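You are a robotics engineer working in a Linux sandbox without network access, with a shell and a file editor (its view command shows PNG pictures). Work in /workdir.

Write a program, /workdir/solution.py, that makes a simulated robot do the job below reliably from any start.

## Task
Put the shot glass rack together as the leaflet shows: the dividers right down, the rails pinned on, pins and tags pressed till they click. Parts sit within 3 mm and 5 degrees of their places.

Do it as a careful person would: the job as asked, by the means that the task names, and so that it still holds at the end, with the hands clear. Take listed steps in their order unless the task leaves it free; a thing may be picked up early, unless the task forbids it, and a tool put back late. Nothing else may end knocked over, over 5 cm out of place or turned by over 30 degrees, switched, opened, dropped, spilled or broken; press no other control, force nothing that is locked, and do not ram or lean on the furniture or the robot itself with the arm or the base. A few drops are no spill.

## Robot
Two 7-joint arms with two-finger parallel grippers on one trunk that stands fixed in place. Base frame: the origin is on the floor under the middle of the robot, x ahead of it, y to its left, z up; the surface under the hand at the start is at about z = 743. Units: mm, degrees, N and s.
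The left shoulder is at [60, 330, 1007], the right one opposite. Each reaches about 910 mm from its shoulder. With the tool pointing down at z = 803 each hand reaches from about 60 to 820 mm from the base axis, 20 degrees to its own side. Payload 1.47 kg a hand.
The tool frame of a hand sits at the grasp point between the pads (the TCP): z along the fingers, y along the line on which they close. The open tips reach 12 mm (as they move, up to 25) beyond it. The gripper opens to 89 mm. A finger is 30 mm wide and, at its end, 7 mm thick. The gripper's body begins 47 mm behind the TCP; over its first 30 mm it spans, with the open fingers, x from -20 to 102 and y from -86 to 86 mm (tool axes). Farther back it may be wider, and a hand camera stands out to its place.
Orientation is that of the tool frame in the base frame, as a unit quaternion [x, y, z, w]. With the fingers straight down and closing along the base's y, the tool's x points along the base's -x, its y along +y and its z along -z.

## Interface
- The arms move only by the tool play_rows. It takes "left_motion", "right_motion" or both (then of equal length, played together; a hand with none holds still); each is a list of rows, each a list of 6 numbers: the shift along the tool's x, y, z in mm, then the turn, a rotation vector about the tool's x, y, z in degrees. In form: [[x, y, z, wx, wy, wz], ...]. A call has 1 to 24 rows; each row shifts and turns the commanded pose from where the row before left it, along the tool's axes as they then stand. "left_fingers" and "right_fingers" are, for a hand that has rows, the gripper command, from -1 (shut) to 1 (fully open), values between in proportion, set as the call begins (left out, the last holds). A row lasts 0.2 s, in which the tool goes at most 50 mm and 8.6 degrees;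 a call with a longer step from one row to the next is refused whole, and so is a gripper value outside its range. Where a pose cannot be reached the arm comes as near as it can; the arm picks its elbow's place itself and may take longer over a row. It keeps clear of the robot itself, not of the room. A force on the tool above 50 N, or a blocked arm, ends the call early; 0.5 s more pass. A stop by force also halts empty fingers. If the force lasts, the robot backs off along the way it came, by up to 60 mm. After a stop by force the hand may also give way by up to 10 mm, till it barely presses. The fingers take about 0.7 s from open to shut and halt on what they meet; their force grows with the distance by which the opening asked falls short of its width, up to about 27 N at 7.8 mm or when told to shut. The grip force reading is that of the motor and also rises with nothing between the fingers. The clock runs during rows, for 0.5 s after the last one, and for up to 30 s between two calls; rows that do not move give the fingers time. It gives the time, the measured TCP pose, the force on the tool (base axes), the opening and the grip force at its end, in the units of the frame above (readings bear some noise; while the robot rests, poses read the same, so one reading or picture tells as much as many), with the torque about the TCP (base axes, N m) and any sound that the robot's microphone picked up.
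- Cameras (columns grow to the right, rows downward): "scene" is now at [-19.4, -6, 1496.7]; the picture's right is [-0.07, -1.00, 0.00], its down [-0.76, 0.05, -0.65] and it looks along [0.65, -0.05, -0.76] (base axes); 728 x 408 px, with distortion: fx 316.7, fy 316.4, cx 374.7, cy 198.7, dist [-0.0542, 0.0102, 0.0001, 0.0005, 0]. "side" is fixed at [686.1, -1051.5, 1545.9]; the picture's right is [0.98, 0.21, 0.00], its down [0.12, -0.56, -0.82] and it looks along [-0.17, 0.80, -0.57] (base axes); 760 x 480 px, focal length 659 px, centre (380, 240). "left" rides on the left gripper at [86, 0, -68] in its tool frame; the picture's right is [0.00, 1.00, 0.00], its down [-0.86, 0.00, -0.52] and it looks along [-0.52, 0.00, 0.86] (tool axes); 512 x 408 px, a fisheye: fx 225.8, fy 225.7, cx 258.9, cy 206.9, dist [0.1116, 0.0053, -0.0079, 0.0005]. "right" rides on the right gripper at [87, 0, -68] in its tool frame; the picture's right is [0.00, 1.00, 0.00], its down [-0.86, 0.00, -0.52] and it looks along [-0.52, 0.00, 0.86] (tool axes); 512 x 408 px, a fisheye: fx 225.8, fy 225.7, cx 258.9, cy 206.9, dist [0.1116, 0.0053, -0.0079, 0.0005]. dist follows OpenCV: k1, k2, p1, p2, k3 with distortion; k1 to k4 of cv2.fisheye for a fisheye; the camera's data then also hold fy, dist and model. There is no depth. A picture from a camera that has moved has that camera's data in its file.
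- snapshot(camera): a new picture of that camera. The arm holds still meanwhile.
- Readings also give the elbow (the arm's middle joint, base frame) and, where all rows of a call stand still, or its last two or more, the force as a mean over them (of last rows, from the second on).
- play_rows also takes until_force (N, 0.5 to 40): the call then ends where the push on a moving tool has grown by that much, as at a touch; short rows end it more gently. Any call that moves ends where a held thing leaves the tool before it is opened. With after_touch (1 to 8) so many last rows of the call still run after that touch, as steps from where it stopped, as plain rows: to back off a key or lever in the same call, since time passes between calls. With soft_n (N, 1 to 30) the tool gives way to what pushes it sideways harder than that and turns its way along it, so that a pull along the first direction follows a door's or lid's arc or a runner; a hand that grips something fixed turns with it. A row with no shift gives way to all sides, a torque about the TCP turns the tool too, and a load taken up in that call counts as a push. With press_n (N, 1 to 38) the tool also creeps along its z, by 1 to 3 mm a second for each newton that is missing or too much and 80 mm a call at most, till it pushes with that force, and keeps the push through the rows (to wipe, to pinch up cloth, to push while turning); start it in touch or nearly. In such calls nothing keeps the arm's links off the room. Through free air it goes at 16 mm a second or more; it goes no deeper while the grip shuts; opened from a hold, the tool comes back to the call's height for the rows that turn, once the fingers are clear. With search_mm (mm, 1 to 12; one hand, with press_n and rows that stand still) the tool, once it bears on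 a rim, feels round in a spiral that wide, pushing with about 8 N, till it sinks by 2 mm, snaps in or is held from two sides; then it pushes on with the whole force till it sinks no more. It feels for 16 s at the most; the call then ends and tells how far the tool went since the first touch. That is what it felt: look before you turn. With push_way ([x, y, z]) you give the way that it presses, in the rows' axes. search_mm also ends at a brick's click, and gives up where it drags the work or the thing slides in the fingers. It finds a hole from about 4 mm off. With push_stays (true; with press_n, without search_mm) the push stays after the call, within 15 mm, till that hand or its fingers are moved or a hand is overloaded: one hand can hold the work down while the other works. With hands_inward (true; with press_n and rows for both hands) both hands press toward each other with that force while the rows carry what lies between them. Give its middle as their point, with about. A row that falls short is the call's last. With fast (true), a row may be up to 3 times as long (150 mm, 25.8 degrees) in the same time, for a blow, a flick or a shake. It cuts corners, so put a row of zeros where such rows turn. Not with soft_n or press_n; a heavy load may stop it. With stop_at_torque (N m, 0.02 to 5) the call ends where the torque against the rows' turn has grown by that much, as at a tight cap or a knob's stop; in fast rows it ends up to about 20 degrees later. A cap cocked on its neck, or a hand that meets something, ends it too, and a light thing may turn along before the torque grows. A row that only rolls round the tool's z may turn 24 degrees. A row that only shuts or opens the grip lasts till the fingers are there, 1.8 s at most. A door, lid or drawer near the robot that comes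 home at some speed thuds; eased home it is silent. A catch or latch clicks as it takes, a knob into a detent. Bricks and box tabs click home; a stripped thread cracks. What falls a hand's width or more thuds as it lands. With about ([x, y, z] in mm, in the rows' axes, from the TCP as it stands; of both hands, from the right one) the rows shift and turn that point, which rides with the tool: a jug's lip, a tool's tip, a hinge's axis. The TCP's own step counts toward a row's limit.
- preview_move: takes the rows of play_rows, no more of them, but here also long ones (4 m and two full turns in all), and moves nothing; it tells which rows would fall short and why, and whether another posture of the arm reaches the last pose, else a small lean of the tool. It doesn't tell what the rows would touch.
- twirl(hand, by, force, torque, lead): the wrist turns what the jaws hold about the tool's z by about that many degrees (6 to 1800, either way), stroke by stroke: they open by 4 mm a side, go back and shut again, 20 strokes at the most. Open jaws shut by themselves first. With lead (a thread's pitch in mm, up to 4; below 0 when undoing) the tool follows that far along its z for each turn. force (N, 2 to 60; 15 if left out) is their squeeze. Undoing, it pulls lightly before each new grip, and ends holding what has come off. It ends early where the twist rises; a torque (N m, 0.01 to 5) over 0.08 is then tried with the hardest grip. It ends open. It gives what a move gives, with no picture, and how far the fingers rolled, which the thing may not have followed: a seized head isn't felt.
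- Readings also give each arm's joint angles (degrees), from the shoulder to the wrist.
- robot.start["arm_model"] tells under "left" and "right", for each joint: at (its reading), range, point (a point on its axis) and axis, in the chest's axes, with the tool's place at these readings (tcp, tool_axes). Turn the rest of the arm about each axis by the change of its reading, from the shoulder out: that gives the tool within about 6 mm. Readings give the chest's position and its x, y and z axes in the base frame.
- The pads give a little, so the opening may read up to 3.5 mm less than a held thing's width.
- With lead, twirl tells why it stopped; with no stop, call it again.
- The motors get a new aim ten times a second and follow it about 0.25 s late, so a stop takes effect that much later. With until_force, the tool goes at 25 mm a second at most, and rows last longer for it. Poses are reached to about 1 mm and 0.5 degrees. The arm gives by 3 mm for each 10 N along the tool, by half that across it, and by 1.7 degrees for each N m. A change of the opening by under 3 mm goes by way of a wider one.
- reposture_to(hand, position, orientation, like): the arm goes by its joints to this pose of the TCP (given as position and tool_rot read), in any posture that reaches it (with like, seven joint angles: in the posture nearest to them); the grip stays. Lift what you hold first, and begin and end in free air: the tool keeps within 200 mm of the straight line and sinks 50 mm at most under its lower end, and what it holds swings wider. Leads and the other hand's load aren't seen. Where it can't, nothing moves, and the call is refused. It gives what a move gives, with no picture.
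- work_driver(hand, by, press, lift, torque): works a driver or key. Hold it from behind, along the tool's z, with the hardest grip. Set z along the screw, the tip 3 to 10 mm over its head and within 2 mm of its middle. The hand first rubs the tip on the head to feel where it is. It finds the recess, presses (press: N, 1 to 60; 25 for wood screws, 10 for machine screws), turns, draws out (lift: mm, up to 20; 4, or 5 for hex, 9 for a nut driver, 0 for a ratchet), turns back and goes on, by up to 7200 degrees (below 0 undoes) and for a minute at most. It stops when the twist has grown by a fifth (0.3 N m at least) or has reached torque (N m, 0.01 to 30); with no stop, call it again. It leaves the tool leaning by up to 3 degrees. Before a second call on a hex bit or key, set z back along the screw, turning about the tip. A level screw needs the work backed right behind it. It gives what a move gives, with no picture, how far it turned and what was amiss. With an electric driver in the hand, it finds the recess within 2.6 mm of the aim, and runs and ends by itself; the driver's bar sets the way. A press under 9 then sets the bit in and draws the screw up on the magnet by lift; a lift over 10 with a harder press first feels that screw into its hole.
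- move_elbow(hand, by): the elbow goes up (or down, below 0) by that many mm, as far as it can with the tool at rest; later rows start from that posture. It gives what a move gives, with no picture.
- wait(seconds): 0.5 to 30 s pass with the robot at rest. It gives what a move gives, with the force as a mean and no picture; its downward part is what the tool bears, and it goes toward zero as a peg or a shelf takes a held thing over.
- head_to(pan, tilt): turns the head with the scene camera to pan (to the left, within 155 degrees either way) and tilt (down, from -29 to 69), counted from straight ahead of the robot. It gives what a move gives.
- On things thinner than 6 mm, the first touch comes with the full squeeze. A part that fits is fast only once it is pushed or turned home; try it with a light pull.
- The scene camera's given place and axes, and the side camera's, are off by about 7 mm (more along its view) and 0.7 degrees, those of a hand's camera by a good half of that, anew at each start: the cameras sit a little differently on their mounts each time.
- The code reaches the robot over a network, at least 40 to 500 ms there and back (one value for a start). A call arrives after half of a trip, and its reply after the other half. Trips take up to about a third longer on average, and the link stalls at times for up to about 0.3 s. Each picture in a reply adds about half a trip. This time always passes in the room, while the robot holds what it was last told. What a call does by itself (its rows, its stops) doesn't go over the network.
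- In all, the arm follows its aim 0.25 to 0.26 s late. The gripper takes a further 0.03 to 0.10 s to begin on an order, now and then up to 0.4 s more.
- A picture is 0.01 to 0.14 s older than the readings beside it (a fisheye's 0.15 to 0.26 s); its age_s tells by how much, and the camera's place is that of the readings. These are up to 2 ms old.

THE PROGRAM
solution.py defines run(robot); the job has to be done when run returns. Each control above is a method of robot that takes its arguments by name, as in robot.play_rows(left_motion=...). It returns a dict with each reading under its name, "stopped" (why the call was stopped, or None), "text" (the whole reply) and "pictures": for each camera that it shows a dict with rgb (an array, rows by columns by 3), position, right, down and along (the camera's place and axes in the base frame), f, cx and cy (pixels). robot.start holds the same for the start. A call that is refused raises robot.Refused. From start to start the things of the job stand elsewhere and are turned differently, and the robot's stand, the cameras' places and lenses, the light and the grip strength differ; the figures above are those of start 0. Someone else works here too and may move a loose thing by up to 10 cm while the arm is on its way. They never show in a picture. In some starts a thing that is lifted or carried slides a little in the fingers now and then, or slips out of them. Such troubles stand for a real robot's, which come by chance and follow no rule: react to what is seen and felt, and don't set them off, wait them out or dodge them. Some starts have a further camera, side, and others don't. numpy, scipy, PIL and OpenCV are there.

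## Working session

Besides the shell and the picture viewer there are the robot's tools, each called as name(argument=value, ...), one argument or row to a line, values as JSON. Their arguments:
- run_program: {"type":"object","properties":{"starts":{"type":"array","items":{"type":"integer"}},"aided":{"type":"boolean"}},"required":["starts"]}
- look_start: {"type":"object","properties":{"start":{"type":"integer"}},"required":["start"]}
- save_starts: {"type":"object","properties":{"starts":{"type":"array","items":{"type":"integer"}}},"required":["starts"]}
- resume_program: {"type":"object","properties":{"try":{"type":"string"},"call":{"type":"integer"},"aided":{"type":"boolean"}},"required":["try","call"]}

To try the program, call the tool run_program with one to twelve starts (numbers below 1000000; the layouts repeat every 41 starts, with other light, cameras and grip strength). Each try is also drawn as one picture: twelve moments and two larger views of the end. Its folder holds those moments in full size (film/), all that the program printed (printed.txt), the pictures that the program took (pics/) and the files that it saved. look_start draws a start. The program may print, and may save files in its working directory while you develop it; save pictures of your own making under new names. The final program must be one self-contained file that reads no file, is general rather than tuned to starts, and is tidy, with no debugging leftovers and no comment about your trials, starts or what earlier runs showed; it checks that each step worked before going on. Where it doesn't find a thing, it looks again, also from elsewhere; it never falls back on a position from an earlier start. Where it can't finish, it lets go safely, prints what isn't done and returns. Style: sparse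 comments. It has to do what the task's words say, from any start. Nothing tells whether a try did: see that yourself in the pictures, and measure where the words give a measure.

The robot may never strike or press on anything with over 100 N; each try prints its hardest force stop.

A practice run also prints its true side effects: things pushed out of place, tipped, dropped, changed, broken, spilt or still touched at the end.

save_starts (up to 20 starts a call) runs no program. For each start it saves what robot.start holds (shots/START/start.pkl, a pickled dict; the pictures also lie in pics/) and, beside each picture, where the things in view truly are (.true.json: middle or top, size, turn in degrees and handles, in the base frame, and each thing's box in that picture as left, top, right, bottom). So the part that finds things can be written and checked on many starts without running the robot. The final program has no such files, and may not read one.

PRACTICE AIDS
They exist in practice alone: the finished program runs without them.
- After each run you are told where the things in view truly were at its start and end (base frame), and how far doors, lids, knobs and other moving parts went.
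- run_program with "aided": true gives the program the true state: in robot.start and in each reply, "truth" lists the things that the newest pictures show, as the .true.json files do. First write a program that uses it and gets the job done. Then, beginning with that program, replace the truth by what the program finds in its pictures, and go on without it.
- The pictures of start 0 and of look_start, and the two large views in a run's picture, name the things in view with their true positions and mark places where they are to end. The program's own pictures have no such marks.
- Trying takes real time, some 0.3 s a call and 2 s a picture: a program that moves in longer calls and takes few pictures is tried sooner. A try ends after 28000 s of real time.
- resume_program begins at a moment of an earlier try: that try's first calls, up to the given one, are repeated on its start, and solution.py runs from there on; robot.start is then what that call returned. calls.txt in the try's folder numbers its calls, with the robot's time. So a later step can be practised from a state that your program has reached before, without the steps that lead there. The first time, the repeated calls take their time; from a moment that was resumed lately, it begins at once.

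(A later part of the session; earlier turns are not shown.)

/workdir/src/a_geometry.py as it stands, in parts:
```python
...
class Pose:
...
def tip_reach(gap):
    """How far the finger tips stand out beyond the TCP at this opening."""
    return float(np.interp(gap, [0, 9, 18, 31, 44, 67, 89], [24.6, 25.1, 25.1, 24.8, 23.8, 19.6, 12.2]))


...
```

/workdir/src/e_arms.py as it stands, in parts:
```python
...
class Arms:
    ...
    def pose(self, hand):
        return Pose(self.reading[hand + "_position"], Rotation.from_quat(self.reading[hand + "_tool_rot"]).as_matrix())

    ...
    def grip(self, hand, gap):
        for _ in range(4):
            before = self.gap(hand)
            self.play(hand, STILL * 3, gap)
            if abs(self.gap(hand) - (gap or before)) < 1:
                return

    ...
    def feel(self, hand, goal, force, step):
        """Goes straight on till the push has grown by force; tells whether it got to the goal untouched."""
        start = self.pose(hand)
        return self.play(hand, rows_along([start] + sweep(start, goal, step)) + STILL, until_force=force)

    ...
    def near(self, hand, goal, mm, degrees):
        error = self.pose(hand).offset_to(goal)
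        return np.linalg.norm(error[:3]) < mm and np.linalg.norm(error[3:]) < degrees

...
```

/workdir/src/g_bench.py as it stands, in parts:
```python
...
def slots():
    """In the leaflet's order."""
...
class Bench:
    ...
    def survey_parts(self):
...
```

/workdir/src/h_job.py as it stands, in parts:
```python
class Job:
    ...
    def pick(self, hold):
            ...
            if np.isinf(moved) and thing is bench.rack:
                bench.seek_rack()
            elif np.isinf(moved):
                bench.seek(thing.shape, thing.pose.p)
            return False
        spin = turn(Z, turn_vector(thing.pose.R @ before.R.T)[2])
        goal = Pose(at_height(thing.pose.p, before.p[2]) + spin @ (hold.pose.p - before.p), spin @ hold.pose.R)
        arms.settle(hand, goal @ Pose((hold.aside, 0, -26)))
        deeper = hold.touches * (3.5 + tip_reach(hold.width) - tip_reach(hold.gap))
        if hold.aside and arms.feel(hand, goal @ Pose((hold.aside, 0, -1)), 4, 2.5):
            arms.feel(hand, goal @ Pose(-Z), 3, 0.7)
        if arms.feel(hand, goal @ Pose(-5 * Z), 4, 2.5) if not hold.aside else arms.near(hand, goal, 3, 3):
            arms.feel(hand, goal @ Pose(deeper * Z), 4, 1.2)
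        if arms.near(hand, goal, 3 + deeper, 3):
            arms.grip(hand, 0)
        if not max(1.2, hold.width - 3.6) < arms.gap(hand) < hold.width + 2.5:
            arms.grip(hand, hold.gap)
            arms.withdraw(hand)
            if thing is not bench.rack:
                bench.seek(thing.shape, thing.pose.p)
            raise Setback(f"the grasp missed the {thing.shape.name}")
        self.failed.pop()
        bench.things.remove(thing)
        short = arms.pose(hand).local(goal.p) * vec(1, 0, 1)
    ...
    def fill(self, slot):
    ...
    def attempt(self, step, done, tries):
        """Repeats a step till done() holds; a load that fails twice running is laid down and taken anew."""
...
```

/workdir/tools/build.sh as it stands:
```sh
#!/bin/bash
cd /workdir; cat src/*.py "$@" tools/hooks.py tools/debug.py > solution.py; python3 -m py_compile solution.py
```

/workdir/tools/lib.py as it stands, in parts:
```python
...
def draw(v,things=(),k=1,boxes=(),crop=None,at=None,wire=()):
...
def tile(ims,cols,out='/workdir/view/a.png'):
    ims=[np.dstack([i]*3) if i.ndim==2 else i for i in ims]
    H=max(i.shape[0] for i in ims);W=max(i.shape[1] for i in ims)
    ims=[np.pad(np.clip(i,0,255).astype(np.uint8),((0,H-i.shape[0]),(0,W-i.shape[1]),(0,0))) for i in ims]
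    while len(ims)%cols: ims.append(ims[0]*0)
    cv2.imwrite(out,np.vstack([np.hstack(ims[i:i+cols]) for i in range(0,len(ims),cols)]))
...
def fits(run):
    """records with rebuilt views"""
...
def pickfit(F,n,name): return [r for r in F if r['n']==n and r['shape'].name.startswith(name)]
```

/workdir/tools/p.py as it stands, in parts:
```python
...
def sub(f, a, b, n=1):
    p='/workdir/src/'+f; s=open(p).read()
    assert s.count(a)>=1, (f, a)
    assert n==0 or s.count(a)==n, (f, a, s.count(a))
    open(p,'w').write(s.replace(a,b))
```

```bash
cd /workdir && tail -n 2 runs/010_*/printed.txt; ls runs; python3 - <<'E'
exec(open('/workdir/tools/p.py').read())
sub('/workdir/src/h_job.py','''        deeper = hold.touches * (3.5 + tip_reach(hold.width) - tip_reach(hold.gap))
        if hold.aside and arms.feel(hand, goal @ Pose((hold.aside, 0, -1)), 4, 2.5):
            arms.feel(hand, goal @ Pose(-Z), 3, 0.7)
        if arms.feel(hand, goal @ Pose(-5 * Z), 4, 2.5) if not hold.aside else arms.near(hand, goal, 3, 3):
            arms.feel(hand, goal @ Pose(deeper * Z), 4, 1.2)
        if arms.near(hand, goal, 3 + deeper, 3):
            arms.grip(hand, 0)
''','''        deeper = 3.5 + tip_reach(hold.width) - tip_reach(hold.gap) if hold.touches else 0
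        if arms.feel(hand, goal @ Pose((hold.aside, 0, -1 if hold.aside else -5 * hold.touches)), 4, 2.5):
            if hold.aside:
                arms.feel(hand, goal @ Pose(-Z), 3, 0.7)
            if hold.touches:
                arms.feel(hand, goal @ Pose(deeper * Z), 4, 1.2)
        if arms.near(hand, goal, 3 + deeper, 3):
            arms.grip(hand, 0)
''')
E
cat tools/p.py; cat > tools/skip.py <<'E'


def _work(self):
    bench = self.bench
    self.attempt(bench.survey_rack, lambda: bench.mat is not None, 4)
    bench.survey_parts()
    self.attempt(self.carry_rack, lambda: self.work_place and np.linalg.norm(bench.rack.pose.p - self.work_place.p) < 30, 5)
    for i in (5, 6, 7, 8, 9, 10, 11, 12):
        slot = bench.slots[i]
        with contextlib.suppress(Unfinished):
            self.attempt(lambda: self.fill(slot), lambda: slot.done, 4)
Job.work = _work
E
time python3 tools/t_plan.py all 9
```

```text
==> runs/010_start0/printed.txt <==
Not finished, a step keeps failing. Not fitted: 3 x pin, 2 x tag
END calls 662 pics 122 clock 1154 real 1386 cpu 165

==> runs/010_start12/printed.txt <==
Not finished, a step keeps failing. Not fitted: 2 x tag
END calls 826 pics 161 clock 1690 real 2048 cpu 269

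==> runs/010_start3/printed.txt <==
Not finished, a step keeps failing. Not fitted: 3 x pin, 2 x tag
END calls 546 pics 97 clock 1061 real 1268 cpu 179
004_start0
005_start0
006_start0
007_start0
008_start11
008_start12
008_start22
008_start3
008_start37
008_start7
009_start0
009_start12
009_start3
010_start0
010_start12
010_start3
import re
def sub(f, a, b, n=1):
    p='/workdir/src/'+f; s=open(p).read()
    assert s.count(a)>=1, (f, a)
    assert n==0 or s.count(a)==n, (f, a, s.count(a))
    open(p,'w').write(s.replace(a,b))
0 7s pin@686,-273 r MOVE w37 g53 a0 lean0 c12.2
1 16s pin@507,-192 r MOVE w37 g53 a0 lean0 c11.6 | pin@648,-195 r MOVE w37 g53 a0 lean0 c13.6
2 10s 
3 11s pin@482,-294 r MOVE w18 g34 a0 lean0 c9.4 | tag@693,-275 r FIT w30 g46 a0 lean0 c10.9
4 12s pin@550,-394 r MOVE w37 g53 a0 lean0 c11.9 | pin@689,-376 r MOVE w37 g53 a0 lean0 c13.9
5 9s pin@528,-209 r MOVE w37 g53 a0 lean0 c10.7 | tag@841,-328 r MOVE w30 g46 a0 lean30 c13.9 | tag@843,-238 r MOVE w25 g41 a0 lean30 c16.1
6 11s 
7 18s pin@577,-190 r MOVE w37 g53 a0 lean0 c12.3
8 14s pin@519,-291 r MOVE w37 g53 a0 lean0 c11.9 | pin@602,-288 r MOVE w37 g53 a3 lean0 c12.8 | pin@558,-234 r MOVE w8 g24 a0 lean0 c14.9 | tag@738,-343 r PASS w30 g46 a-3 lean0 c9.6
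9 10s pin@661,-303 r MOVE w18 g34 a0 lean0 c10.5 | tag@864,-234 r FIT w30 g46 a0 lean30 c10.1
10 8s pin@712,-342 r PASS w8 g24 a0 lean0 c9.1 | pin@579,-298 r MOVE w37 g53 a0 lean0 c11.4
11 12s pin@550,-393 r MOVE w37 g53 a0 lean0 c12.4
12 24s tag@908,-169 r MOVE w30 g46 a0 lean45 c17.8
13 10s pin@753,-357 r MOVE w18 g34 a0 lean0 c11.6 | pin@579,-341 r MOVE w37 g53 a3 lean0 c12.0 | tag@878,-382 r FIT w30 g46 a0 lean30 c9.8
14 11s pin@649,-215 r PASS w8 g18 a3 lean0 c9.2 | tag@858,-134 r FIT w30 g46 a0 lean45 c11.1
15 14s rail@672,-284 r FIT w19 g35 a0 lean0 c9.6 | pin@758,-356 r PASS w8 g24 a0 lean0 c11.1 | pin@594,-366 r PASS w8 g18 a0 lean0 c11.4 | pin@561,-345 r MOVE w37 g53 a0 lean0 c11.4
16 13s pin@673,-289 r MOVE w18 g34 a0 lean0 c11.3
17 12s pin@747,-412 r PASS w8 g18 a3 lean0 c10.5 | tag@843,-395 r FIT w30 g46 a0 lean30 c9.4
18 26s pin@511,-199 r PASS w8 g24 a0 lean0 c9.9 | pin@572,-139 r MOVE w37 g47 a3 lean0 c14.0 | tag@849,-313 r FIT w30 g46 a0 lean30 c9.5
19 12s pin@673,-286 r PASS w8 g24 a0 lean0 c9.3 | pin@687,-245 r MOVE w37 g53 a0 lean0 c12.6
20 23s pin@437,-73 r MOVE w37 g53 a3 lean0 c18.1
21 13s tag@801,-223 r FIT w10 g15 a0 lean15 c9.1 | tag@870,-212 r FIT w30 g46 a0 lean30 c10.2
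22 10s pin@685,-289 r PASS w8 g24 a0 lean0 c9.0 | pin@604,-300 r MOVE w18 g34 a0 lean0 c10.0 | tag@792,-207 r MOVE w30 g46 a0 lean45 c15.2
23 16s pin@434,-142 r MOVE w37 g53 a3 lean0 c12.5
24 10s pin@491,-232 r MOVE w18 g34 a0 lean0 c10.0
25 11s 
26 15s 
27 13s rail@630,-232 r FIT w19 g24 a0 lean0 c9.2
28 15s tag@789,-225 r FIT w30 g46 a0 lean30 c9.1
29 11s 
30 15s 
31 25s pin@513,-192 r MOVE w37 g53 a-3 lean0 c12.6
32 12s pin@728,-296 r MOVE w18 g34 a3 lean0 c13.1 | tag@836,-229 r FIT w30 g46 a0 lean30 c9.5
33 7s pin@647,-391 r MOVE w37 g53 a0 lean0 c12.4
34 9s pin@666,-291 r MOVE w37 g53 a0 lean0 c12.0
35 50s pin@751,-278 r PASS w8 g24 a0 lean0 c9.2 | tag@826,-221 r FIT w10 g15 a3 lean45 c11.7
36 14s 
37 10s 
38 8s pin@549,-390 r PASS w8 g24 a0 lean0 c9.5 | pin@585,-357 r MOVE w18 g34 a0 lean0 c9.9
39 9s 
40 8s pin@611,-302 r MOVE w18 g34 a0 lean0 c10.0Traceback (most recent call last):
  File "<stdin>", line 2, in <module>
  File "<string>", line 3, in sub
FileNotFoundError: [Errno 2] No such file or directory: '/workdir/src//workdir/src/h_job.py'

real	9m28.344s
user	8m8.538s
sys	0m1.078s
```

```bash
cd /workdir && python3 - <<'E'
exec(open('/workdir/tools/p.py').read())
sub('h_job.py','''        deeper = hold.touches * (3.5 + tip_reach(hold.width) - tip_reach(hold.gap))
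        if hold.aside and arms.feel(hand, goal @ Pose((hold.aside, 0, -1)), 4, 2.5):
            arms.feel(hand, goal @ Pose(-Z), 3, 0.7)
        if arms.feel(hand, goal @ Pose(-5 * Z), 4, 2.5) if not hold.aside else arms.near(hand, goal, 3, 3):
            arms.feel(hand, goal @ Pose(deeper * Z), 4, 1.2)
        if arms.near(hand, goal, 3 + deeper, 3):
            arms.grip(hand, 0)
''','''        deeper = 3.5 + tip_reach(hold.width) - tip_reach(hold.gap) if hold.touches else 0
        if arms.feel(hand, goal @ Pose((hold.aside, 0, -1 if hold.aside else -5 * hold.touches)), 4, 2.5):
            if hold.aside:
                arms.feel(hand, goal @ Pose(-Z), 3, 0.7)
            if hold.touches:
                arms.feel(hand, goal @ Pose(deeper * Z), 4, 1.2)
        if arms.near(hand, goal, 3 + deeper, 3):
            arms.grip(hand, 0)
''')
E
tools/build.sh tools/skip.py
```

```text
(no output)
```

run_program(
  starts=[0,3,12,5,22,8],
  aided=true,
)

```text
start 0: the program ran to its end; ended at 1215 s after 736 calls; force stops 0; side effects: none; picture: runs/011_start0/film.png
truly, at the start (base frame, mm): shot glass rack middle [608.0, 26.0, 773.0], turned -13.0 degrees; long divider middle [619.0, 195.0, 770.0], turned 0.0 degrees; long divider middle [619.0, 231.0, 770.0], turned 0.0 degrees; short divider middle [619.0, 267.0, 770.0], turned 0.0 degrees; short divider middle [619.0, 303.0, 770.0], turned 0.0 degrees; short divider middle [619.0, 339.0, 770.0], turned 0.0 degrees; top rail middle [621.0, -120.0, 749.0], turned -1.0 degrees; top rail middle [623.0, -176.0, 749.0], turned 7.0 degrees; push pin middle [441.0, -264.0, 749.0], turned 168.0 degrees; push pin middle [520.0, -343.0, 747.0], turned -89.0 degrees; push pin middle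 [637.0, -345.0, 747.0], turned -131.0 degrees; push pin middle [686.0, -273.0, 752.0], turned 178.0 degrees; rack tag middle [769.0, -269.0, 755.0], turned 130.0 degrees; rack tag middle [702.0, -332.0, 752.0], turned 92.0 degrees; wash jet middle [574.0, -450.0, 750.0], turned -90.0 degrees; wash jet middle [626.0, -450.0, 750.0], turned -90.0 degrees
truly, at the end (base frame, mm): shot glass rack middle [366.0, -4.0, 770.0], turned -89.0 degrees; long divider middle [619.0, 195.0, 770.0], turned 0.0 degrees; long divider middle [619.0, 231.0, 770.0], turned 0.0 degrees; short divider middle [619.0, 267.0, 770.0], turned 0.0 degrees; short divider middle [619.0, 303.0, 770.0], turned 0.0 degrees; short divider middle [619.0, 339.0, 770.0], turned 0.0 degrees; top rail middle [285.0, -5.0, 806.0], turned 93.0 degrees; top rail middle [456.0, -2.0, 806.0], turned -92.0 degrees; push pin middle [453.0, -117.0, 806.0], turned 31.0 degrees; push pin middle [606.0, 46.0, 761.0], turned -87.0 degrees; push pin middle [279.0, 109.0, 806.0], turned 172.0 degrees; push pin middle [686.0, -273.0, 752.0], turned 178.0 degrees; rack tag middle [769.0, -269.0, 755.0], turned 130.0 degrees; rack tag middle [586.0, 52.0, 755.0], turned -176.0 degrees; wide wash arm middle [504.0, -535.0, 756.0], turned -90.0 degrees; wash jet middle [574.0, -450.0, 750.0], turned -90.0 degrees
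Trying again: the rail does not sit right.
Trying again: the rail is not in its place.
Trying again: the pin did not go in.
Trying again: the pin did not go in.
Trying again: the pin did not go in.
Trying again: the pin does not sit right.
Trying again: the pin did not go in.
Trying again: the pin did not go in.
Trying again: the pin did not go in.
Trying again: the pin did not go in.
Trying again: the tag does not sit right.
Trying again: the tag did not go in.
Trying again: the tag does not sit right.
Trying again: the tag does not sit right.
Trying again: the rack is not in sight.
Trying again: the rack is not in sight.
Trying again: the grasp missed the tag.
Trying again: the rack is not in sight.
The rack is together.
END calls 736 pics 139 clock 1215 real 1577 cpu 169

start 3: the program ran to its end; ended at 857 s after 471 calls; force stops 0; side effects: none; picture: runs/011_start3/film.png
truly, at the start (base frame, mm): shot glass rack middle [583.0, -3.0, 773.0], turned 165.0 degrees; long divider middle [611.0, 141.0, 744.0], turned -9.0 degrees; long divider middle [619.0, 231.0, 770.0], turned 0.0 degrees; short divider middle [619.0, 267.0, 770.0], turned 0.0 degrees; short divider middle [619.0, 303.0, 770.0], turned 0.0 degrees; short divider middle [619.0, 339.0, 770.0], turned 0.0 degrees; top rail middle [617.0, -162.0, 749.0], turned -3.0 degrees; top rail middle [627.0, -221.0, 749.0], turned 4.0 degrees; push pin middle [482.0, -294.0, 752.0], turned -4.0 degrees; push pin middle [559.0, -265.0, 763.0], turned -90.0 degrees; push pin middle [568.0, -372.0, 752.0], turned -57.0 degrees; push pin middle [687.0, -368.0, 749.0], turned 164.0 degrees; rack tag middle [693.0, -275.0, 755.0], turned -26.0 degrees; rack tag middle [801.0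, -313.0, 752.0], turned -99.0 degrees; wash jet middle [574.0, -450.0, 750.0], turned -90.0 degrees; wash jet middle [626.0, -450.0, 750.0], turned -90.0 degrees
truly, at the end (base frame, mm): shot glass rack middle [360.0, -3.0, 770.0], turned 90.0 degrees; long divider middle [611.0, 141.0, 744.0], turned -9.0 degrees; long divider middle [619.0, 231.0, 770.0], turned 0.0 degrees; short divider middle [619.0, 267.0, 770.0], turned 0.0 degrees; short divider middle [619.0, 303.0, 770.0], turned 0.0 degrees; short divider middle [619.0, 339.0, 770.0], turned 0.0 degrees; top rail middle [444.0, -3.0, 806.0], turned -90.0 degrees; top rail middle [276.0, -4.0, 806.0], turned 90.0 degrees; push pin middle [275.0, 110.0, 806.0], turned 146.0 degrees; push pin middle [445.0, -117.0, 806.0], turned 0.0 degrees; push pin middle [444.0, 112.0, 806.0], turned -179.0 degrees; push pin middle [276.0, -118.0, 806.0], turned 122.0 degrees; rack tag middle [361.0, -125.0, 799.0], turned 90.0 degrees; rack tag middle [359.0, 119.0, 799.0], turned 91.0 degrees; wide wash arm middle [504.0, -535.0, 756.0], turned -90.0 degrees; wash jet middle [574.0, -450.0, 750.0], turned -90.0 degrees
Trying again: the grasp missed the rail.
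Trying again: the tag slipped from the right hand.
The rack is together.
END calls 471 pics 97 clock 857 real 1080 cpu 111

start 12: the program ran to its end; ended at 798 s after 391 calls; force stops 0; side effects: none; picture: runs/011_start12/film.png
truly, at the start (base frame, mm): shot glass rack middle [599.0, 155.0, 773.0], turned 177.0 degrees; long divider middle [619.0, 295.0, 770.0], turned 0.0 degrees; long divider middle [619.0, 331.0, 770.0], turned 0.0 degrees; short divider middle [619.0, 367.0, 770.0], turned 0.0 degrees; short divider middle [603.0, 403.0, 770.0], turned 0.0 degrees; short divider middle [619.0, 439.0, 770.0], turned 0.0 degrees; top rail middle [606.0, -66.0, 749.0], turned 0.0 degrees; top rail middle [630.0, -5.0, 749.0], turned 4.0 degrees; push pin middle [589.0, -244.0, 749.0], turned 102.0 degrees; push pin middle [535.0, -184.0, 763.0], turned 49.0 degrees; push pin middle [627.0, -185.0, 763.0], turned 165.0 degrees; push pin middle [680.0, -224.0, 752.0], turned -144.0 degrees; rack tag middle [724.0, -155.0, 759.0], turned -90.0 degrees; rack tag middle [908.0, -169.0, 752.0], turned 156.0 degrees; drip dish middle [419.0, 715.0, 751.0], turned -90.0 degrees; barrel seal middle [429.0, 800.0, 753.0], turned -90.0 degrees
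truly, at the end (base frame, mm): shot glass rack middle [334.0, 79.0, 770.0], turned 89.0 degrees; long divider middle [619.0, 295.0, 770.0], turned 0.0 degrees; long divider middle [619.0, 331.0, 770.0], turned 0.0 degrees; short divider middle [619.0, 367.0, 770.0], turned 0.0 degrees; short divider middle [603.0, 403.0, 770.0], turned 0.0 degrees; short divider middle [619.0, 439.0, 770.0], turned 0.0 degrees; top rail middle [419.0, 77.0, 806.0], turned 89.0 degrees; top rail middle [250.0, 81.0, 806.0], turned 89.0 degrees; push pin middle [247.0, -34.0, 806.0], turned -2.0 degrees; push pin middle [416.0, -37.0, 806.0], turned 139.0 degrees; push pin middle [421.0, 192.0, 805.0], turned -108.0 degrees; push pin middle [252.0, 195.0, 806.0], turned -7.0 degrees; rack tag middle [331.0, -43.0, 799.0], turned -91.0 degrees; rack tag middle [337.0, 201.0, 799.0], turned 89.0 degrees; wide wash arm middle [504.0, -435.0, 756.0], turned -90.0 degrees; wash jet middle [574.0, -405.0, 750.0], turned -90.0 degrees
Trying again: the pin did not go in.
The rack is together.
END calls 391 pics 83 clock 798 real 1029 cpu 126

start 5: the program ran to its end; ended at 1270 s after 630 calls; force stops 0; side effects: none; picture: runs/011_start5/film.png
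truly, at the start (base frame, mm): shot glass rack middle [645.0, 93.0, 773.0], turned -83.0 degrees; long divider middle [669.0, 245.0, 770.0], turned 0.0 degrees; long divider middle [669.0, 281.0, 770.0], turned 0.0 degrees; short divider middle [679.0, 317.0, 770.0], turned 0.0 degrees; short divider middle [669.0, 353.0, 770.0], turned 0.0 degrees; short divider middle [669.0, 389.0, 770.0], turned 0.0 degrees; top rail middle [681.0, -116.0, 749.0], turned -1.0 degrees; top rail middle [669.0, -157.0, 749.0], turned 0.0 degrees; push pin middle [528.0, -209.0, 752.0], turned -17.0 degrees; push pin middle [575.0, -279.0, 749.0], turned 39.0 degrees; push pin middle [629.0, -323.0, 752.0], turned 25.0 degrees; push pin middle [772.0, -324.0, 752.0], turned 137.0 degrees; rack tag middle [843.0, -238.0, 745.0], turned -130.0 degrees; rack tag middle [841.0, -328.0, 745.0], turned 169.0 degrees; wash jet middle [624.0, -400.0, 750.0], turned -90.0 degrees; wide wash arm middle [554.0, -485.0, 756.0], turned -90.0 degrees
truly, at the end (base frame, mm): shot glass rack middle [414.0, -4.0, 770.0], turned -91.0 degrees; long divider middle [669.0, 245.0, 770.0], turned 0.0 degrees; long divider middle [669.0, 281.0, 770.0], turned 0.0 degrees; short divider middle [679.0, 317.0, 770.0], turned 0.0 degrees; short divider middle [669.0, 353.0, 770.0], turned 0.0 degrees; short divider middle [669.0, 389.0, 770.0], turned 0.0 degrees; top rail middle [330.0, -2.0, 806.0], turned -91.0 degrees; top rail middle [498.0, -5.0, 806.0], turned -91.0 degrees; push pin middle [332.0, 113.0, 806.0], turned -24.0 degrees; push pin middle [497.0, -120.0, 806.0], turned 5.0 degrees; push pin middle [501.0, 109.0, 805.0], turned -170.0 degrees; push pin middle [328.0, -117.0, 806.0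], turned 84.0 degrees; rack tag middle [416.0, 118.0, 799.0], turned 90.0 degrees; rack tag middle [412.0, -126.0, 799.0], turned -91.0 degrees; wide wash arm middle [554.0, -485.0, 756.0], turned -90.0 degrees; wash jet middle [624.0, -455.0, 750.0], turned -90.0 degrees
Trying again: the rail does not sit right.
Trying again: the rail does not sit right.
Trying again: the pin did not go in.
Trying again: the pin did not go in.
The rack is together.
END calls 630 pics 116 clock 1270 real 1520 cpu 165

start 22: the program ran to its end; ended at 933 s after 473 calls; force stops 0; side effects: none; picture: runs/011_start22/film.png
truly, at the start (base frame, mm): shot glass rack middle [617.0, 65.0, 773.0], turned -7.0 degrees; long divider middle [619.0, 195.0, 770.0], turned 0.0 degrees; long divider middle [619.0, 231.0, 770.0], turned 0.0 degrees; short divider middle [619.0, 267.0, 770.0], turned 0.0 degrees; short divider middle [619.0, 303.0, 770.0], turned 0.0 degrees; short divider middle [619.0, 339.0, 770.0], turned 0.0 degrees; top rail middle [611.0, -119.0, 749.0], turned 164.0 degrees; top rail middle [617.0, -214.0, 749.0], turned -1.0 degrees; push pin middle [530.0, -346.0, 747.0], turned 118.0 degrees; push pin middle [559.0, -265.0, 763.0], turned -90.0 degrees; push pin middle [604.0, -300.0, 752.0], turned 14.0 degrees; push pin middle [685.0, -289.0, 752.0], turned -90.0 degrees; rack tag middle [792.0, -207.0, 745.0], turned 29.0 degrees; rack tag middle [797.0, -329.0, 752.0], turned -32.0 degrees; wash jet middle [574.0, -450.0, 750.0], turned -90.0 degrees; wash jet middle [626.0, -450.0, 750.0], turned -90.0 degrees
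truly, at the end (base frame, mm): shot glass rack middle [355.0, -3.0, 770.0], turned -89.0 degrees; long divider middle [619.0, 195.0, 770.0], turned 0.0 degrees; long divider middle [619.0, 231.0, 770.0], turned 0.0 degrees; short divider middle [619.0, 267.0, 770.0], turned 0.0 degrees; short divider middle [619.0, 303.0, 770.0], turned 0.0 degrees; short divider middle [619.0, 339.0, 770.0], turned 0.0 degrees; top rail middle [271.0, -4.0, 806.0], turned -89.0 degrees; top rail middle [440.0, -2.0, 806.0], turned -89.0 degrees; push pin middle [438.0, 113.0, 806.0], turned -45.0 degrees; push pin middle [441.0, -116.0, 806.0], turned -163.0 degrees; push pin middle [272.0, -118.0, 805.0], turned 104.0 degrees; push pin middle [269.0, 111.0, 806.0], turned -141.0 degrees; rack tag middle [354.0, 119.0, 799.0], turned -90.0 degrees; rack tag middle [357.0, -125.0, 799.0], turned 90.0 degrees; wide wash arm middle [504.0, -535.0, 756.0], turned -90.0 degrees; wash jet middle [574.0, -450.0, 750.0], turned -90.0 degrees
Trying again: the rail slipped from the right hand.
Trying again: the pin did not go in.
Trying again: the pin slipped from the right hand.
The rack is together.
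END calls 473 pics 97 clock 932 real 1149 cpu 115

start 8: the program ran to its end; ended at 1006 s after 580 calls; force stops 0; side effects: none; picture: runs/011_start8/film.png
truly, at the start (base frame, mm): shot glass rack middle [584.0, 9.0, 773.0], turned 77.0 degrees; long divider middle [619.0, 195.0, 770.0], turned 0.0 degrees; long divider middle [619.0, 231.0, 770.0], turned 0.0 degrees; short divider middle [619.0, 267.0, 770.0], turned 0.0 degrees; short divider middle [619.0, 303.0, 770.0], turned 0.0 degrees; short divider middle [619.0, 339.0, 770.0], turned 0.0 degrees; top rail middle [619.0, -155.0, 749.0], turned 0.0 degrees; top rail middle [619.0, -207.0, 749.0], turned 0.0 degrees; push pin middle [519.0, -291.0, 752.0], turned 76.0 degrees; push pin middle [558.0, -234.0, 754.0], turned -7.0 degrees; push pin middle [602.0, -288.0, 752.0], turned -82.0 degrees; push pin middle [664.0, -375.0, 752.0], turned -10.0 degrees; rack tag middle [816.0, -303.0, 752.0], turned 146.0 degrees; rack tag middle [738.0, -343.0, 745.0], turned -119.0 degrees; wash jet middle [574.0, -450.0, 750.0], turned -90.0 degrees
truly, at the end (base frame, mm): shot glass rack middle [359.0, -6.0, 770.0], turned 90.0 degrees; long divider middle [619.0, 195.0, 770.0], turned 0.0 degrees; long divider middle [619.0, 231.0, 770.0], turned 0.0 degrees; short divider middle [619.0, 267.0, 770.0], turned 0.0 degrees; short divider middle [619.0, 303.0, 770.0], turned 0.0 degrees; short divider middle [619.0, 339.0, 770.0], turned 0.0 degrees; top rail middle [275.0, -7.0, 806.0], turned 90.0 degrees; top rail middle [443.0, -7.0, 806.0], turned 90.0 degrees; push pin middle [274.0, -121.0, 806.0], turned 6.0 degrees; push pin middle [444.0, 108.0, 806.0], turned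 13.0 degrees; push pin middle [275.0, 108.0, 806.0], turned -174.0 degrees; push pin middle [443.0, -121.0, 806.0], turned 84.0 degrees; rack tag middle [359.0, -128.0, 799.0], turned -89.0 degrees; rack tag middle [356.0, 116.0, 798.0], turned 90.0 degrees; wide wash arm middle [504.0, -535.0, 756.0], turned -90.0 degrees; wash jet middle [574.0, -450.0, 750.0], turned -90.0 degrees
Trying again: the views of the rack do not agree.
Trying again: the rail is not in its place.
Trying again: the grasp missed the pin.
Trying again: the hands find no place to meet.
Trying again: the hands find no place to meet.
Trying again: the tag does not sit right.
Trying again: the tag does not sit right.
The rack is together.
END calls 580 pics 120 clock 1006 real 1248 cpu 155
```

```bash
cd /workdir; cat > tools/dbg.sh <<'E'
#!/bin/bash
# dbg.sh run from to
grep -v "park\|\. preview" /workdir/runs/$1/debug.txt | sed 's/stopped in row.*[^p]$//; s/stopped in row.*snap/SNAP/' | cut -c1-${4:-170} | sed -n "${2:-1},${3:-200}p"
E
chmod +x tools/dbg.sh; tools/dbg.sh 011_start0 28 150
```

```text
[#84 p22 143s]     feel left True rest [-1.3  1.1  0.9] F [-0.5, 1.2, -4.0]
   . #85 left [359.0, 122.3, 795.0] F [-0.2, 0.2, -1.6] gap 3.8 
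[#85 p22 145s]     feel left False rest [ -0.2  -0.3 -14.6] F [-0.2, 0.2, -1.6]
[#87 p22 148s] FILL 5 rail
[#87 p22 148s]  choose rail [ 622.4 -176.   749. ] right FIT w 19 gap 35 aside 0 lean 0 yaw -173 cost 3.3
[#90 p23 152s]     recheck rail q0.98 [ 621.8 -176.5  748.9] yaw 7.3 tilt 0.2 | err [-1. -0. -0.] y7 t0 moved [-0.6 -0.5 -0.1  0.  -0.3  0.1] 0s
[#94 p23 159s]     feel right True rest [ 1.4 -0.4 -1.4] F [0.0, 0.6, -0.8]
[#98 p23 165s]  picked True gap 19.1
[#105 p25 180s]   watch {'left': (array([340.,  40., 928.]), -20), 'right': (array([443.,  -0., 853.]), 90)}
[#105 p25 180s]     locate_rack rack q0.69 [358.8  -0.4 740.2] yaw 90.1 tilt 0.1 | err [-0. -0.  0.] y-90 t0 moved [-0.2 -0.3  0.2  0.1 -0.   0.1] 0s
[#105 p25 180s]     measure_load rail q0.82 [441.9  -3.3 829.4] yaw -89.8 tilt 0.6 | err [-1. -0.  0.] y-90 t1 moved [ 1.4  0.8 -1.1 -0.5  0.3 -0.1] 0s
   . #108 right [445.0, 2.2, 830.5] F [0.2, -0.6, 0.5] gap 19.1 
[#108 p25 185s]     feel right False rest [-0.4  0.4 -4.9] F [0.2, -0.6, 0.5]
[#112 p27 188s]     locate_rack rack q0.77 [358.7  -0.3 740.3] yaw 90.1 tilt 0.1 | err [-0. -0.  0.] y-90 t0 moved [ 0.   0.1  0.1  0.   0.  -0. ] 0s
[#112 p27 188s]     misplacement rail q0.93 [444.6   0.4 806.8] yaw 89.9 tilt 0.5 | err [-0.  0.  1.] y-90 t0 moved [ 0.6 -0.7  0.7  0.3 -0.  -0.2] 0s
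[#112 p27 188s] FILL 6 rail
[#112 p27 188s]  choose rail [ 620.8 -120.   749.1] right FIT w 19 gap 35 aside 0 lean 0 yaw 179 cost 3.3
[#115 p28 192s]     recheck rail q0.98 [ 620.2 -120.1  749. ] yaw 179.0 tilt 0.2 | err [-1. -0. -0.] y-1 t0 moved [-0.5 -0.1 -0.1 -0.  -0.4 -0. ] 0s
[#118 p28 198s]     feel right True rest [-1.4 -0.2  0.7] F [-0.2, 0.0, 0.5]
[#122 p28 204s]  picked True gap 18.7
[#134 p30 225s]   watch {'left': (array([175.,  41., 962.]), -20), 'right': (array([274.,   2., 851.]), -90)}
[#134 p30 225s]     locate_rack rack q0.66 [357.4  -0.4 740.3] yaw 90.1 tilt 0.1 | err [-2. -0.  0.] y-90 t0 moved [-0.   1.3 -0.  -0.  -0.   0. ] 1s
[#134 p30 225s]     measure_load rail q0.85 [273.1   1.2 829.1] yaw -90.1 tilt 0.8 | err [-1.  0.  0.] y90 t1 moved [ 0.7 -0.4 -0.5  0.3  0.4 -0.1] 0s
   . #140 right [273.5, 1.2, 828.9] F [-0.4, -0.3, 0.7] gap 18.7 
[#140 p30 235s]     feel right False rest [-0.6 -0.9 -4.3] F [-0.4, -0.3, 0.7]
[#144 p32 238s]     locate_rack rack q0.76 [364.7  -0.1 739.9] yaw 90.0 tilt 0.4 | err [ 6. -0. -0.] y-90 t0 moved [ 0.3 -7.2 -0.4  0.3  0.1 -0.1] 1s
[#144 p32 238s]     misplacement rail q0.93 [273.3   0.1 806.6] yaw 90.3 tilt 1.8 | err [-1. -1.  1.] y90 t0 moved [ 0.   6.8  0.1 -2.2 -0.3  0.3] 2s
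[#144 p32 238s] PRINT Trying again: the rail does not sit right.
[#144 p32 238s] FILL 6 rail
[#144 p32 238s]  choose rail [273.3   0.1 806.6] left FIT w 19 gap 35 aside 0 lean 2 yaw 90 cost 2.3
[#151 p33 254s]     recheck rail q0.95 [273.7   1.3 806.3] yaw 90.2 tilt 1.8 | err [-0.  0.  0.] y90 t0 moved [ 0.4  1.2 -0.3 -0.1  0.  -0.1] 0s
[#153 p33 259s]     feel left True rest [-0.2  1.5 -0.6] F [-0.1, 0.3, -0.6]
[#157 p33 265s]  picked True gap 19.3
[#166 p35 274s]   watch {'left': (array([280.,   2., 855.]), 90), 'right': (array([380., -40., 932.]), 160)}
[#166 p35 274s]     locate_rack rack q0.73 [359.8  -0.2 740. ] yaw 90.0 tilt 0.4 | err [ 1. -0. -0.] y-90 t0 moved [-0.2  4.9  0.  -0.   0.   0. ] 0s
[#166 p35 274s]     measure_load rail q0.86 [279.1   2.6 830.7] yaw 90.1 tilt 0.5 | err [ 0. -0. -0.] y90 t2 moved [1.1 0.4 0.3 0.1 0.2 0. ] 0s
   . #170 left [274.8, -0.3, 830.3] F [0.4, 0.0, 0.1] gap 19.3 
[#170 p35 280s]     feel left False rest [ 1.  -0.2 -3.8] F [0.4, 0.0, 0.1]
[#174 p37 284s]     locate_rack rack q0.70 [361.1  -0.2 739.9] yaw 90.0 tilt 0.4 | err [ 2. -0. -0.] y-90 t0 moved [ 0.1 -1.3 -0.  -0.   0.  -0.1] 0s
[#174 p37 284s]     misplacement rail q0.95 [274.6   0.8 806. ] yaw 90.0 tilt 0.2 | err [-0.  1.  0.] y90 t0 moved [ 0.8  1.9 -0.4 -0.5 -0.2  0.1] 0s
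[#174 p37 284s] FILL 7 pin
[#174 p37 284s]  choose pin [ 439.8 -264.2  749.8] right PASS w 8 gap 24 aside 0 lean 0 yaw -102 cost 6.1
[#177 p38 289s]     recheck pin q0.91 [ 440.1 -264.1  749.7] yaw 167.6 tilt 90.6 | err [-1. -0.  1.] y168 t90 moved [ 0.3  0.  -0.1 -0.   0.  -0.1] 0s
[#180 p38 295s]     feel right True rest [-0.5 -0.5 -0.5] F [-0.2, 0.4, -0.8]
[#184 p38 301s]  picked True gap 8.1
[#184 p38 301s]  pass_on right
[#197 p40 319s]     measure_load pin q0.98 [527.5   1.7 866.6] yaw 115.6 tilt 45.3 | err [-1. -0.  1.] y-155 t44 moved [ 0.5 -0.2 -0.1  0.4 -0.1 -0.2] 0s
[#199 p40 324s]     feel left True rest [-1.  -1.4  0. ] F [0.8, 0.1, -0.3]
[#206 p42 331s]     measure_load pin q0.88 [527.3   1.3 866.5] yaw 115.8 tilt 44.9 | err [-1. -1.  0.] y-155 t44 moved [ 0.6 -0.  -0.2  0.5 -0.  -0. ] 0s
[#213 p44 341s]   watch {'left': (array([ 445., -112.,  889.]), 90), 'right': (array([ 401., -431.,  981.]), -70)}
[#213 p44 341s]     locate_rack rack q0.90 [361.1  -0.3 739.9] yaw 90.0 tilt 0.4 | err [ 2. -0. -0.] y-90 t0 moved [-0.2 -0.  -0.   0.  -0.   0. ] 0s
[#213 p44 341s]     measure_load pin q0.69 [ 445.  -112.7  855.2] yaw -59.8 tilt 0.5 | err [ 0.  1. -1.] y29 t1 moved [-0.2  0.   0.2  0.2 -0.4  0. ] 2s
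[#213 p44 341s]     misplacement rail q0.57 [444.8   0.7 805.7] yaw 89.8 tilt 0.3 | err [-0.  1. -0.] y-90 t0 moved [ 0.9  1.7  0.3 -0.1 -0.2 -0.1] 2s
[#213 p44 341s] PRINT Trying again: the rail is not in its place.
[#213 p44 341s] FILL 7 pin
[#219 p46 356s]   watch {'left': (array([ 447., -116.,  888.]), 90), 'right': (array([ 344., -154.,  955.]), 20)}
[#219 p46 356s]     locate_rack rack q0.88 [359.7  -0.6 739.9] yaw 90.1 tilt 0.4 | err [ 1. -1. -0.] y-90 t0 moved [-0.3  1.4 -0.  -0.   0.   0.1] 0s
[#219 p46 356s]     measure_load pin q0.81 [ 446.3 -116.8  854. ] yaw -60.0 tilt 1.7 | err [ 0.  1. -0.] y29 t2 moved [ 0.2  0.  -0.2  0.9  1.4  0. ] 0s
[#219 p46 356s]     misplacement rail q0.77 [444.8   0.5 805.6] yaw 89.8 tilt 0.6 | err [-0.  0. -0.] y-90 t0 moved [ 0.8  0.2  0.2  0.2 -0.1 -0.3] 0s
[#222 p46 362s]     feel left True rest [-0.6 -0.8  1.5] F [-0.1, 0.3, 2.3]
[#224 p46 366s]     feel left True rest [-1.4 -0.2 -3.4] F [-3.1, 1.3, 4.4]
   . #225 left [447.6, -116.0, 839.3] F [-5.7, 4.1, 17.8] gap 18.1  snap
[#225 p46 371s]     feel left True rest [-1.6  1.  -8.8] F [-5.7, 4.1, 17.8]
[#229 p48 376s]     locate_rack rack q0.81 [362.   -3.1 739.9] yaw 90.4 tilt 0.4 | err [ 1. -0. -0.] y-90 t0 moved [-2.5 -2.4 -0.  -0.   0.   0.3] 0s
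[#229 p48 376s]     misplacement pin q0.85 [ 446.6 -116.7  805.1] yaw 90.4 tilt 0.2 | err [ 1.  0. -1.] y30 t1 moved [ 0.6  1.7 -0.  -0.2  0.1  0. ] 0s
[#229 p48 376s] FILL 8 pin
[#229 p48 376s]  choose pin [ 519.1 -342.5  748.8] right PASS w 8 gap 24 aside 0 lean 0 yaw 177 cost 8.5
[#235 p49 388s]     recheck pin q0.88 [ 520.5 -342.6  748.7] yaw -92.5 tilt 76.3 | err [1. 0. 2.] y-89 t77 moved [ 1.4 -0.1 -0.1 -0.  -0.   0.2] 0s
[#238 p49 394s]     feel right True rest [-0.6 -0.7  0.1] F [0.5, -0.3, 0.1]
   . #239 right [532.6, -343.3, 768.2] F [-0.6, 0.1, 0.3] gap 24.0 
[#239 p49 396s]     feel right False rest [-0.4  0.1 -2.5] F [-0.6, 0.1, 0.3]
[#243 p49 401s]  picked True gap 8.0
[#243 p49 401s]  pass_on right
[#249 p51 409s]     measure_load pin q0.97 [529.5   2.1 864.6] yaw 89.5 tilt 39.4 | err [-1.  0.  2.] y-171 t39 moved [-0.4  0.1  0.3  0.3  1.3 -0.1] 0s
[#252 p51 414s]     feel left True rest [ 1.2  0.9 -1. ] F [-0.1, -0.1, 0.0]
[#259 p53 422s]     measure_load pin q0.87 [528.9   2.3 863.7] yaw 89.6 tilt 38.9 | err [-0. -1.  1.] y-171 t39 moved [-0.4  0.2  0.7 -1.1 -0.5 -0. ] 0s
[#265 p55 427s]   watch {'left': (array([445., 114., 889.]), 90), 'right': (array([530., -69., 935.]), 90)}
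[#265 p55 427s]     locate_rack rack q0.62 [365.   -2.9 739.7] yaw 90.1 tilt 0.3 | err [ 4.  0. -0.] y-90 t0 moved [ 0.1 -3.  -0.1 -0.  -0.  -0.2] 2s
[#265 p55 427s]     measure_load pin q0.87 [445.  114.5 853.8] yaw 90.0 tilt 0.9 | err [-1. -1. -0.] y-169 t1 moved [ 0.1  0.1  0.1 -0.5 -0.6  0. ] 0s
[#265 p55 427s]     misplacement rail q0.87 [446.5  -2.8 806.4] yaw 89.8 tilt 0.5 | err [-1. -1.  0.] y-90 t0 moved [-0.2  3.9  1.1  0.2  0.2 -0.3] 0s
[#268 p55 435s]     feel left True rest [-0.3  0.3 -0.6] F [-0.1, 0.5, 0.5]
   . #270 left [450.6, 112.5, 853.4] F [0.7, -0.6, 0.2] gap 17.5 
[#270 p55 438s]     feel left False rest [-0.5 -0.1 -7.9] F [0.7, -0.6, 0.2]
   . #271 left [452.6, 110.2, 852.8] F [-1.5, 0.6, 2.1] gap 17.5 
[#271 p55 441s]     feel left False rest [ -2.5   2.2 -21.7] F [-1.5, 0.6, 2.1]
[#272 p55 443s] PRINT Trying again: the pin did not go in.
[#272 p55 443s] FILL 8 pin
[#276 p57 445s]   watch {'left': (array([450., 113., 888.]), 90), 'right': (array([530., -69., 935.]), 90)}
[#276 p57 445s]     locate_rack rack q0.74 [363.5  -2.6 739.7] yaw 90.5 tilt 0.4 | err [ 2.  0. -0.] y-90 t0 moved [ 0.3  1.5 -0.1  0.1  0.   0.4] 1s
[#276 p57 445s]     measure_load pin q0.89 [449.7 113.9 853.5] yaw 90.0 tilt 2.6 | err [-0. -0.  0.] y-169 t2 moved [-0.6  0.  -0.3 -1.3 -2.1 -0. ] 0s
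[#276 p57 445s]     misplacement rail q0.88 [449.5  -3.2 806.4] yaw 88.3 tilt 0.8 | err [-0. -0.  0.] y-92 t0 moved [-1.5 -0.6  1.3  0.4  0.1 -2.2] 0s
[#282 p57 455s]     feel left True rest [-0.5  0.2  0.6] F [0.2, 0.2, 0.6]
   . #284 left [448.7, 113.5, 852.9] F [-0.3, -0.2, 0.4] gap 17.5 
[#284 p57 459s]     feel left False rest [-1.2 -0.  -7.9] F [-0.3, -0.2, 0.4]
   . #285 left [448.6, 112.5, 852.7] F [0.1, -0.4, 1.0] gap 17.5 
[#285 p57 462s]     feel left False rest [ -1.1   1.  -22.1] F [0.1, -0.4, 1.0]
[#286 p57 464s] PRINT Trying again: the pin did not go in.
[#286 p57 464s]  lay_aside left
[#289 p57 471s]     feel left True rest [-0.9 -1.8  0.3] F [0.4, -0.2, 0.9]
   . #290 left [561.8, 50.5, 795.7] F [0.8, -0.2, 0.5] gap 17.5 
[#290 p57 473s]     feel left False rest [ -1.6  -0.8 -13.7] F [0.8, -0.2, 0.5]
[#304 p60 492s]   search pin 1 2s
[#304 p60 492s]       pin q0.58 [605.2  45.5 762.9] yaw 0.0 tilt 179.4 | err [-1.  0.  2.] y-84 t180
[#304 p60 492s] FILL 8 pin
[#304 p60 492s]  choose pin [ 636.1 -344.7  748. ] right PASS w 8 gap 24 aside 0 lean 0 yaw 138 cost 8.7
[#307 p61 501s]     recheck pin q0.92 [ 635.9 -344.7  747.9] yaw -131.5 tilt 75.5 | err [-1.  0.  1.] y-131 t77 moved [-0.1 -0.  -0.1 -0.  -0.1  0.4] 0s
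[#309 p61 505s]     feel right True rest [ 1.3 -1.6 -0.8] F [-0.4, -0.5, 0.1]
   . #310 right [645.0, -351.4, 768.2] F [0.2, -0.5, 0.5] gap 23.6 
[#310 p61 507s]     feel right False rest [-0.4 -1.  -5.5] F [0.2, -0.5, 0.5]
[#314 p61 513s]  picked True gap 7.8
[#314 p61 513s]  pass_on right
[#323 p63 527s]     measure_load pin q0.99 [529.1   1.3 865.3] yaw 89.8 tilt 39.1 | err [0. 0. 0.] y-177 t39 moved [-0.   0.1 -0.2  0.2  1.6 -0.1] 0s
[#325 p63 531s]     feel left True rest [-0.7  0.3 -0.6] F [0.1, -0.3, -0.9]
[#331 p65 538s]     measure_load pin q0.83 [529.1   0.3 865.4] yaw 89.5 tilt 39.2 | err [-1. -1.  0.] y-177 t39 moved [-0.  -0.2  0.8  1.2  0.  -0. ] 0s
[#338 p67 547s]   watch {'left': (array([448., 114., 888.]), 91), 'right': (array([529., -70., 940.]), 90)}
[#338 p67 547s]     locate_rack rack q0.71 [367.1  -2.8 739.6] yaw 90.3 tilt 0.4 | err [ 6.  0. -0.] y-90 t0 moved [-0.2 -3.6 -0.1  0.  -0.  -0.2] 0s
[#338 p67 547s]     measure_load pin q0.88 [446.9 113.1 852.7] yaw -89.1 tilt 2.8 | err [-0.  1. -0.] y6 t1 moved [ 0.7  0.2  0.4 -2.6 -0.5  0. ] 0s
[#338 p67 547s]     misplacement rail q0.84 [446.9  -2.  806.1] yaw 89.6 tilt 1.0 | err [-0. -0.  0.] y-90 t0 moved [ 0.2  5.7  1.  -1.4  0.  -0.7] 2s
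[#340 p67 553s]     feel left True rest [ 0.5 -0.   0.1] F [-0.5, 0.3, -0.3]
   . #342 left [452.1, 113.1, 853.5] F [-1.1, 0.3, 0.5] gap 18.2 
[#342 p67 557s]     feel left False rest [-0.5  0.6 -7.8] F [-1.1, 0.3, 0.5]
   . #343 left [455.2, 111.4, 852.5] F [-0.3, 0.3, 0.5] gap 18.2 
[#343 p67 560s]     feel left False rest [ -3.6   2.3 -21.2] F [-0.3, 0.3, 0.5]
```

```bash
cd /workdir && cat > /tmp/v.py <<'E'
exec(open('/workdir/tools/lib.py').read())
F=fits('011_start0'); ims=[]
for n in (144,338):
    r=pickfit(F,n,'rack')[0]
    for v in r['views']: ims.append(draw(v,r['result'],k=2,boxes=r['boxes'])[:720])
tile(ims,2)
E
python3 /tmp/v.py
```

```text
(no output)
```

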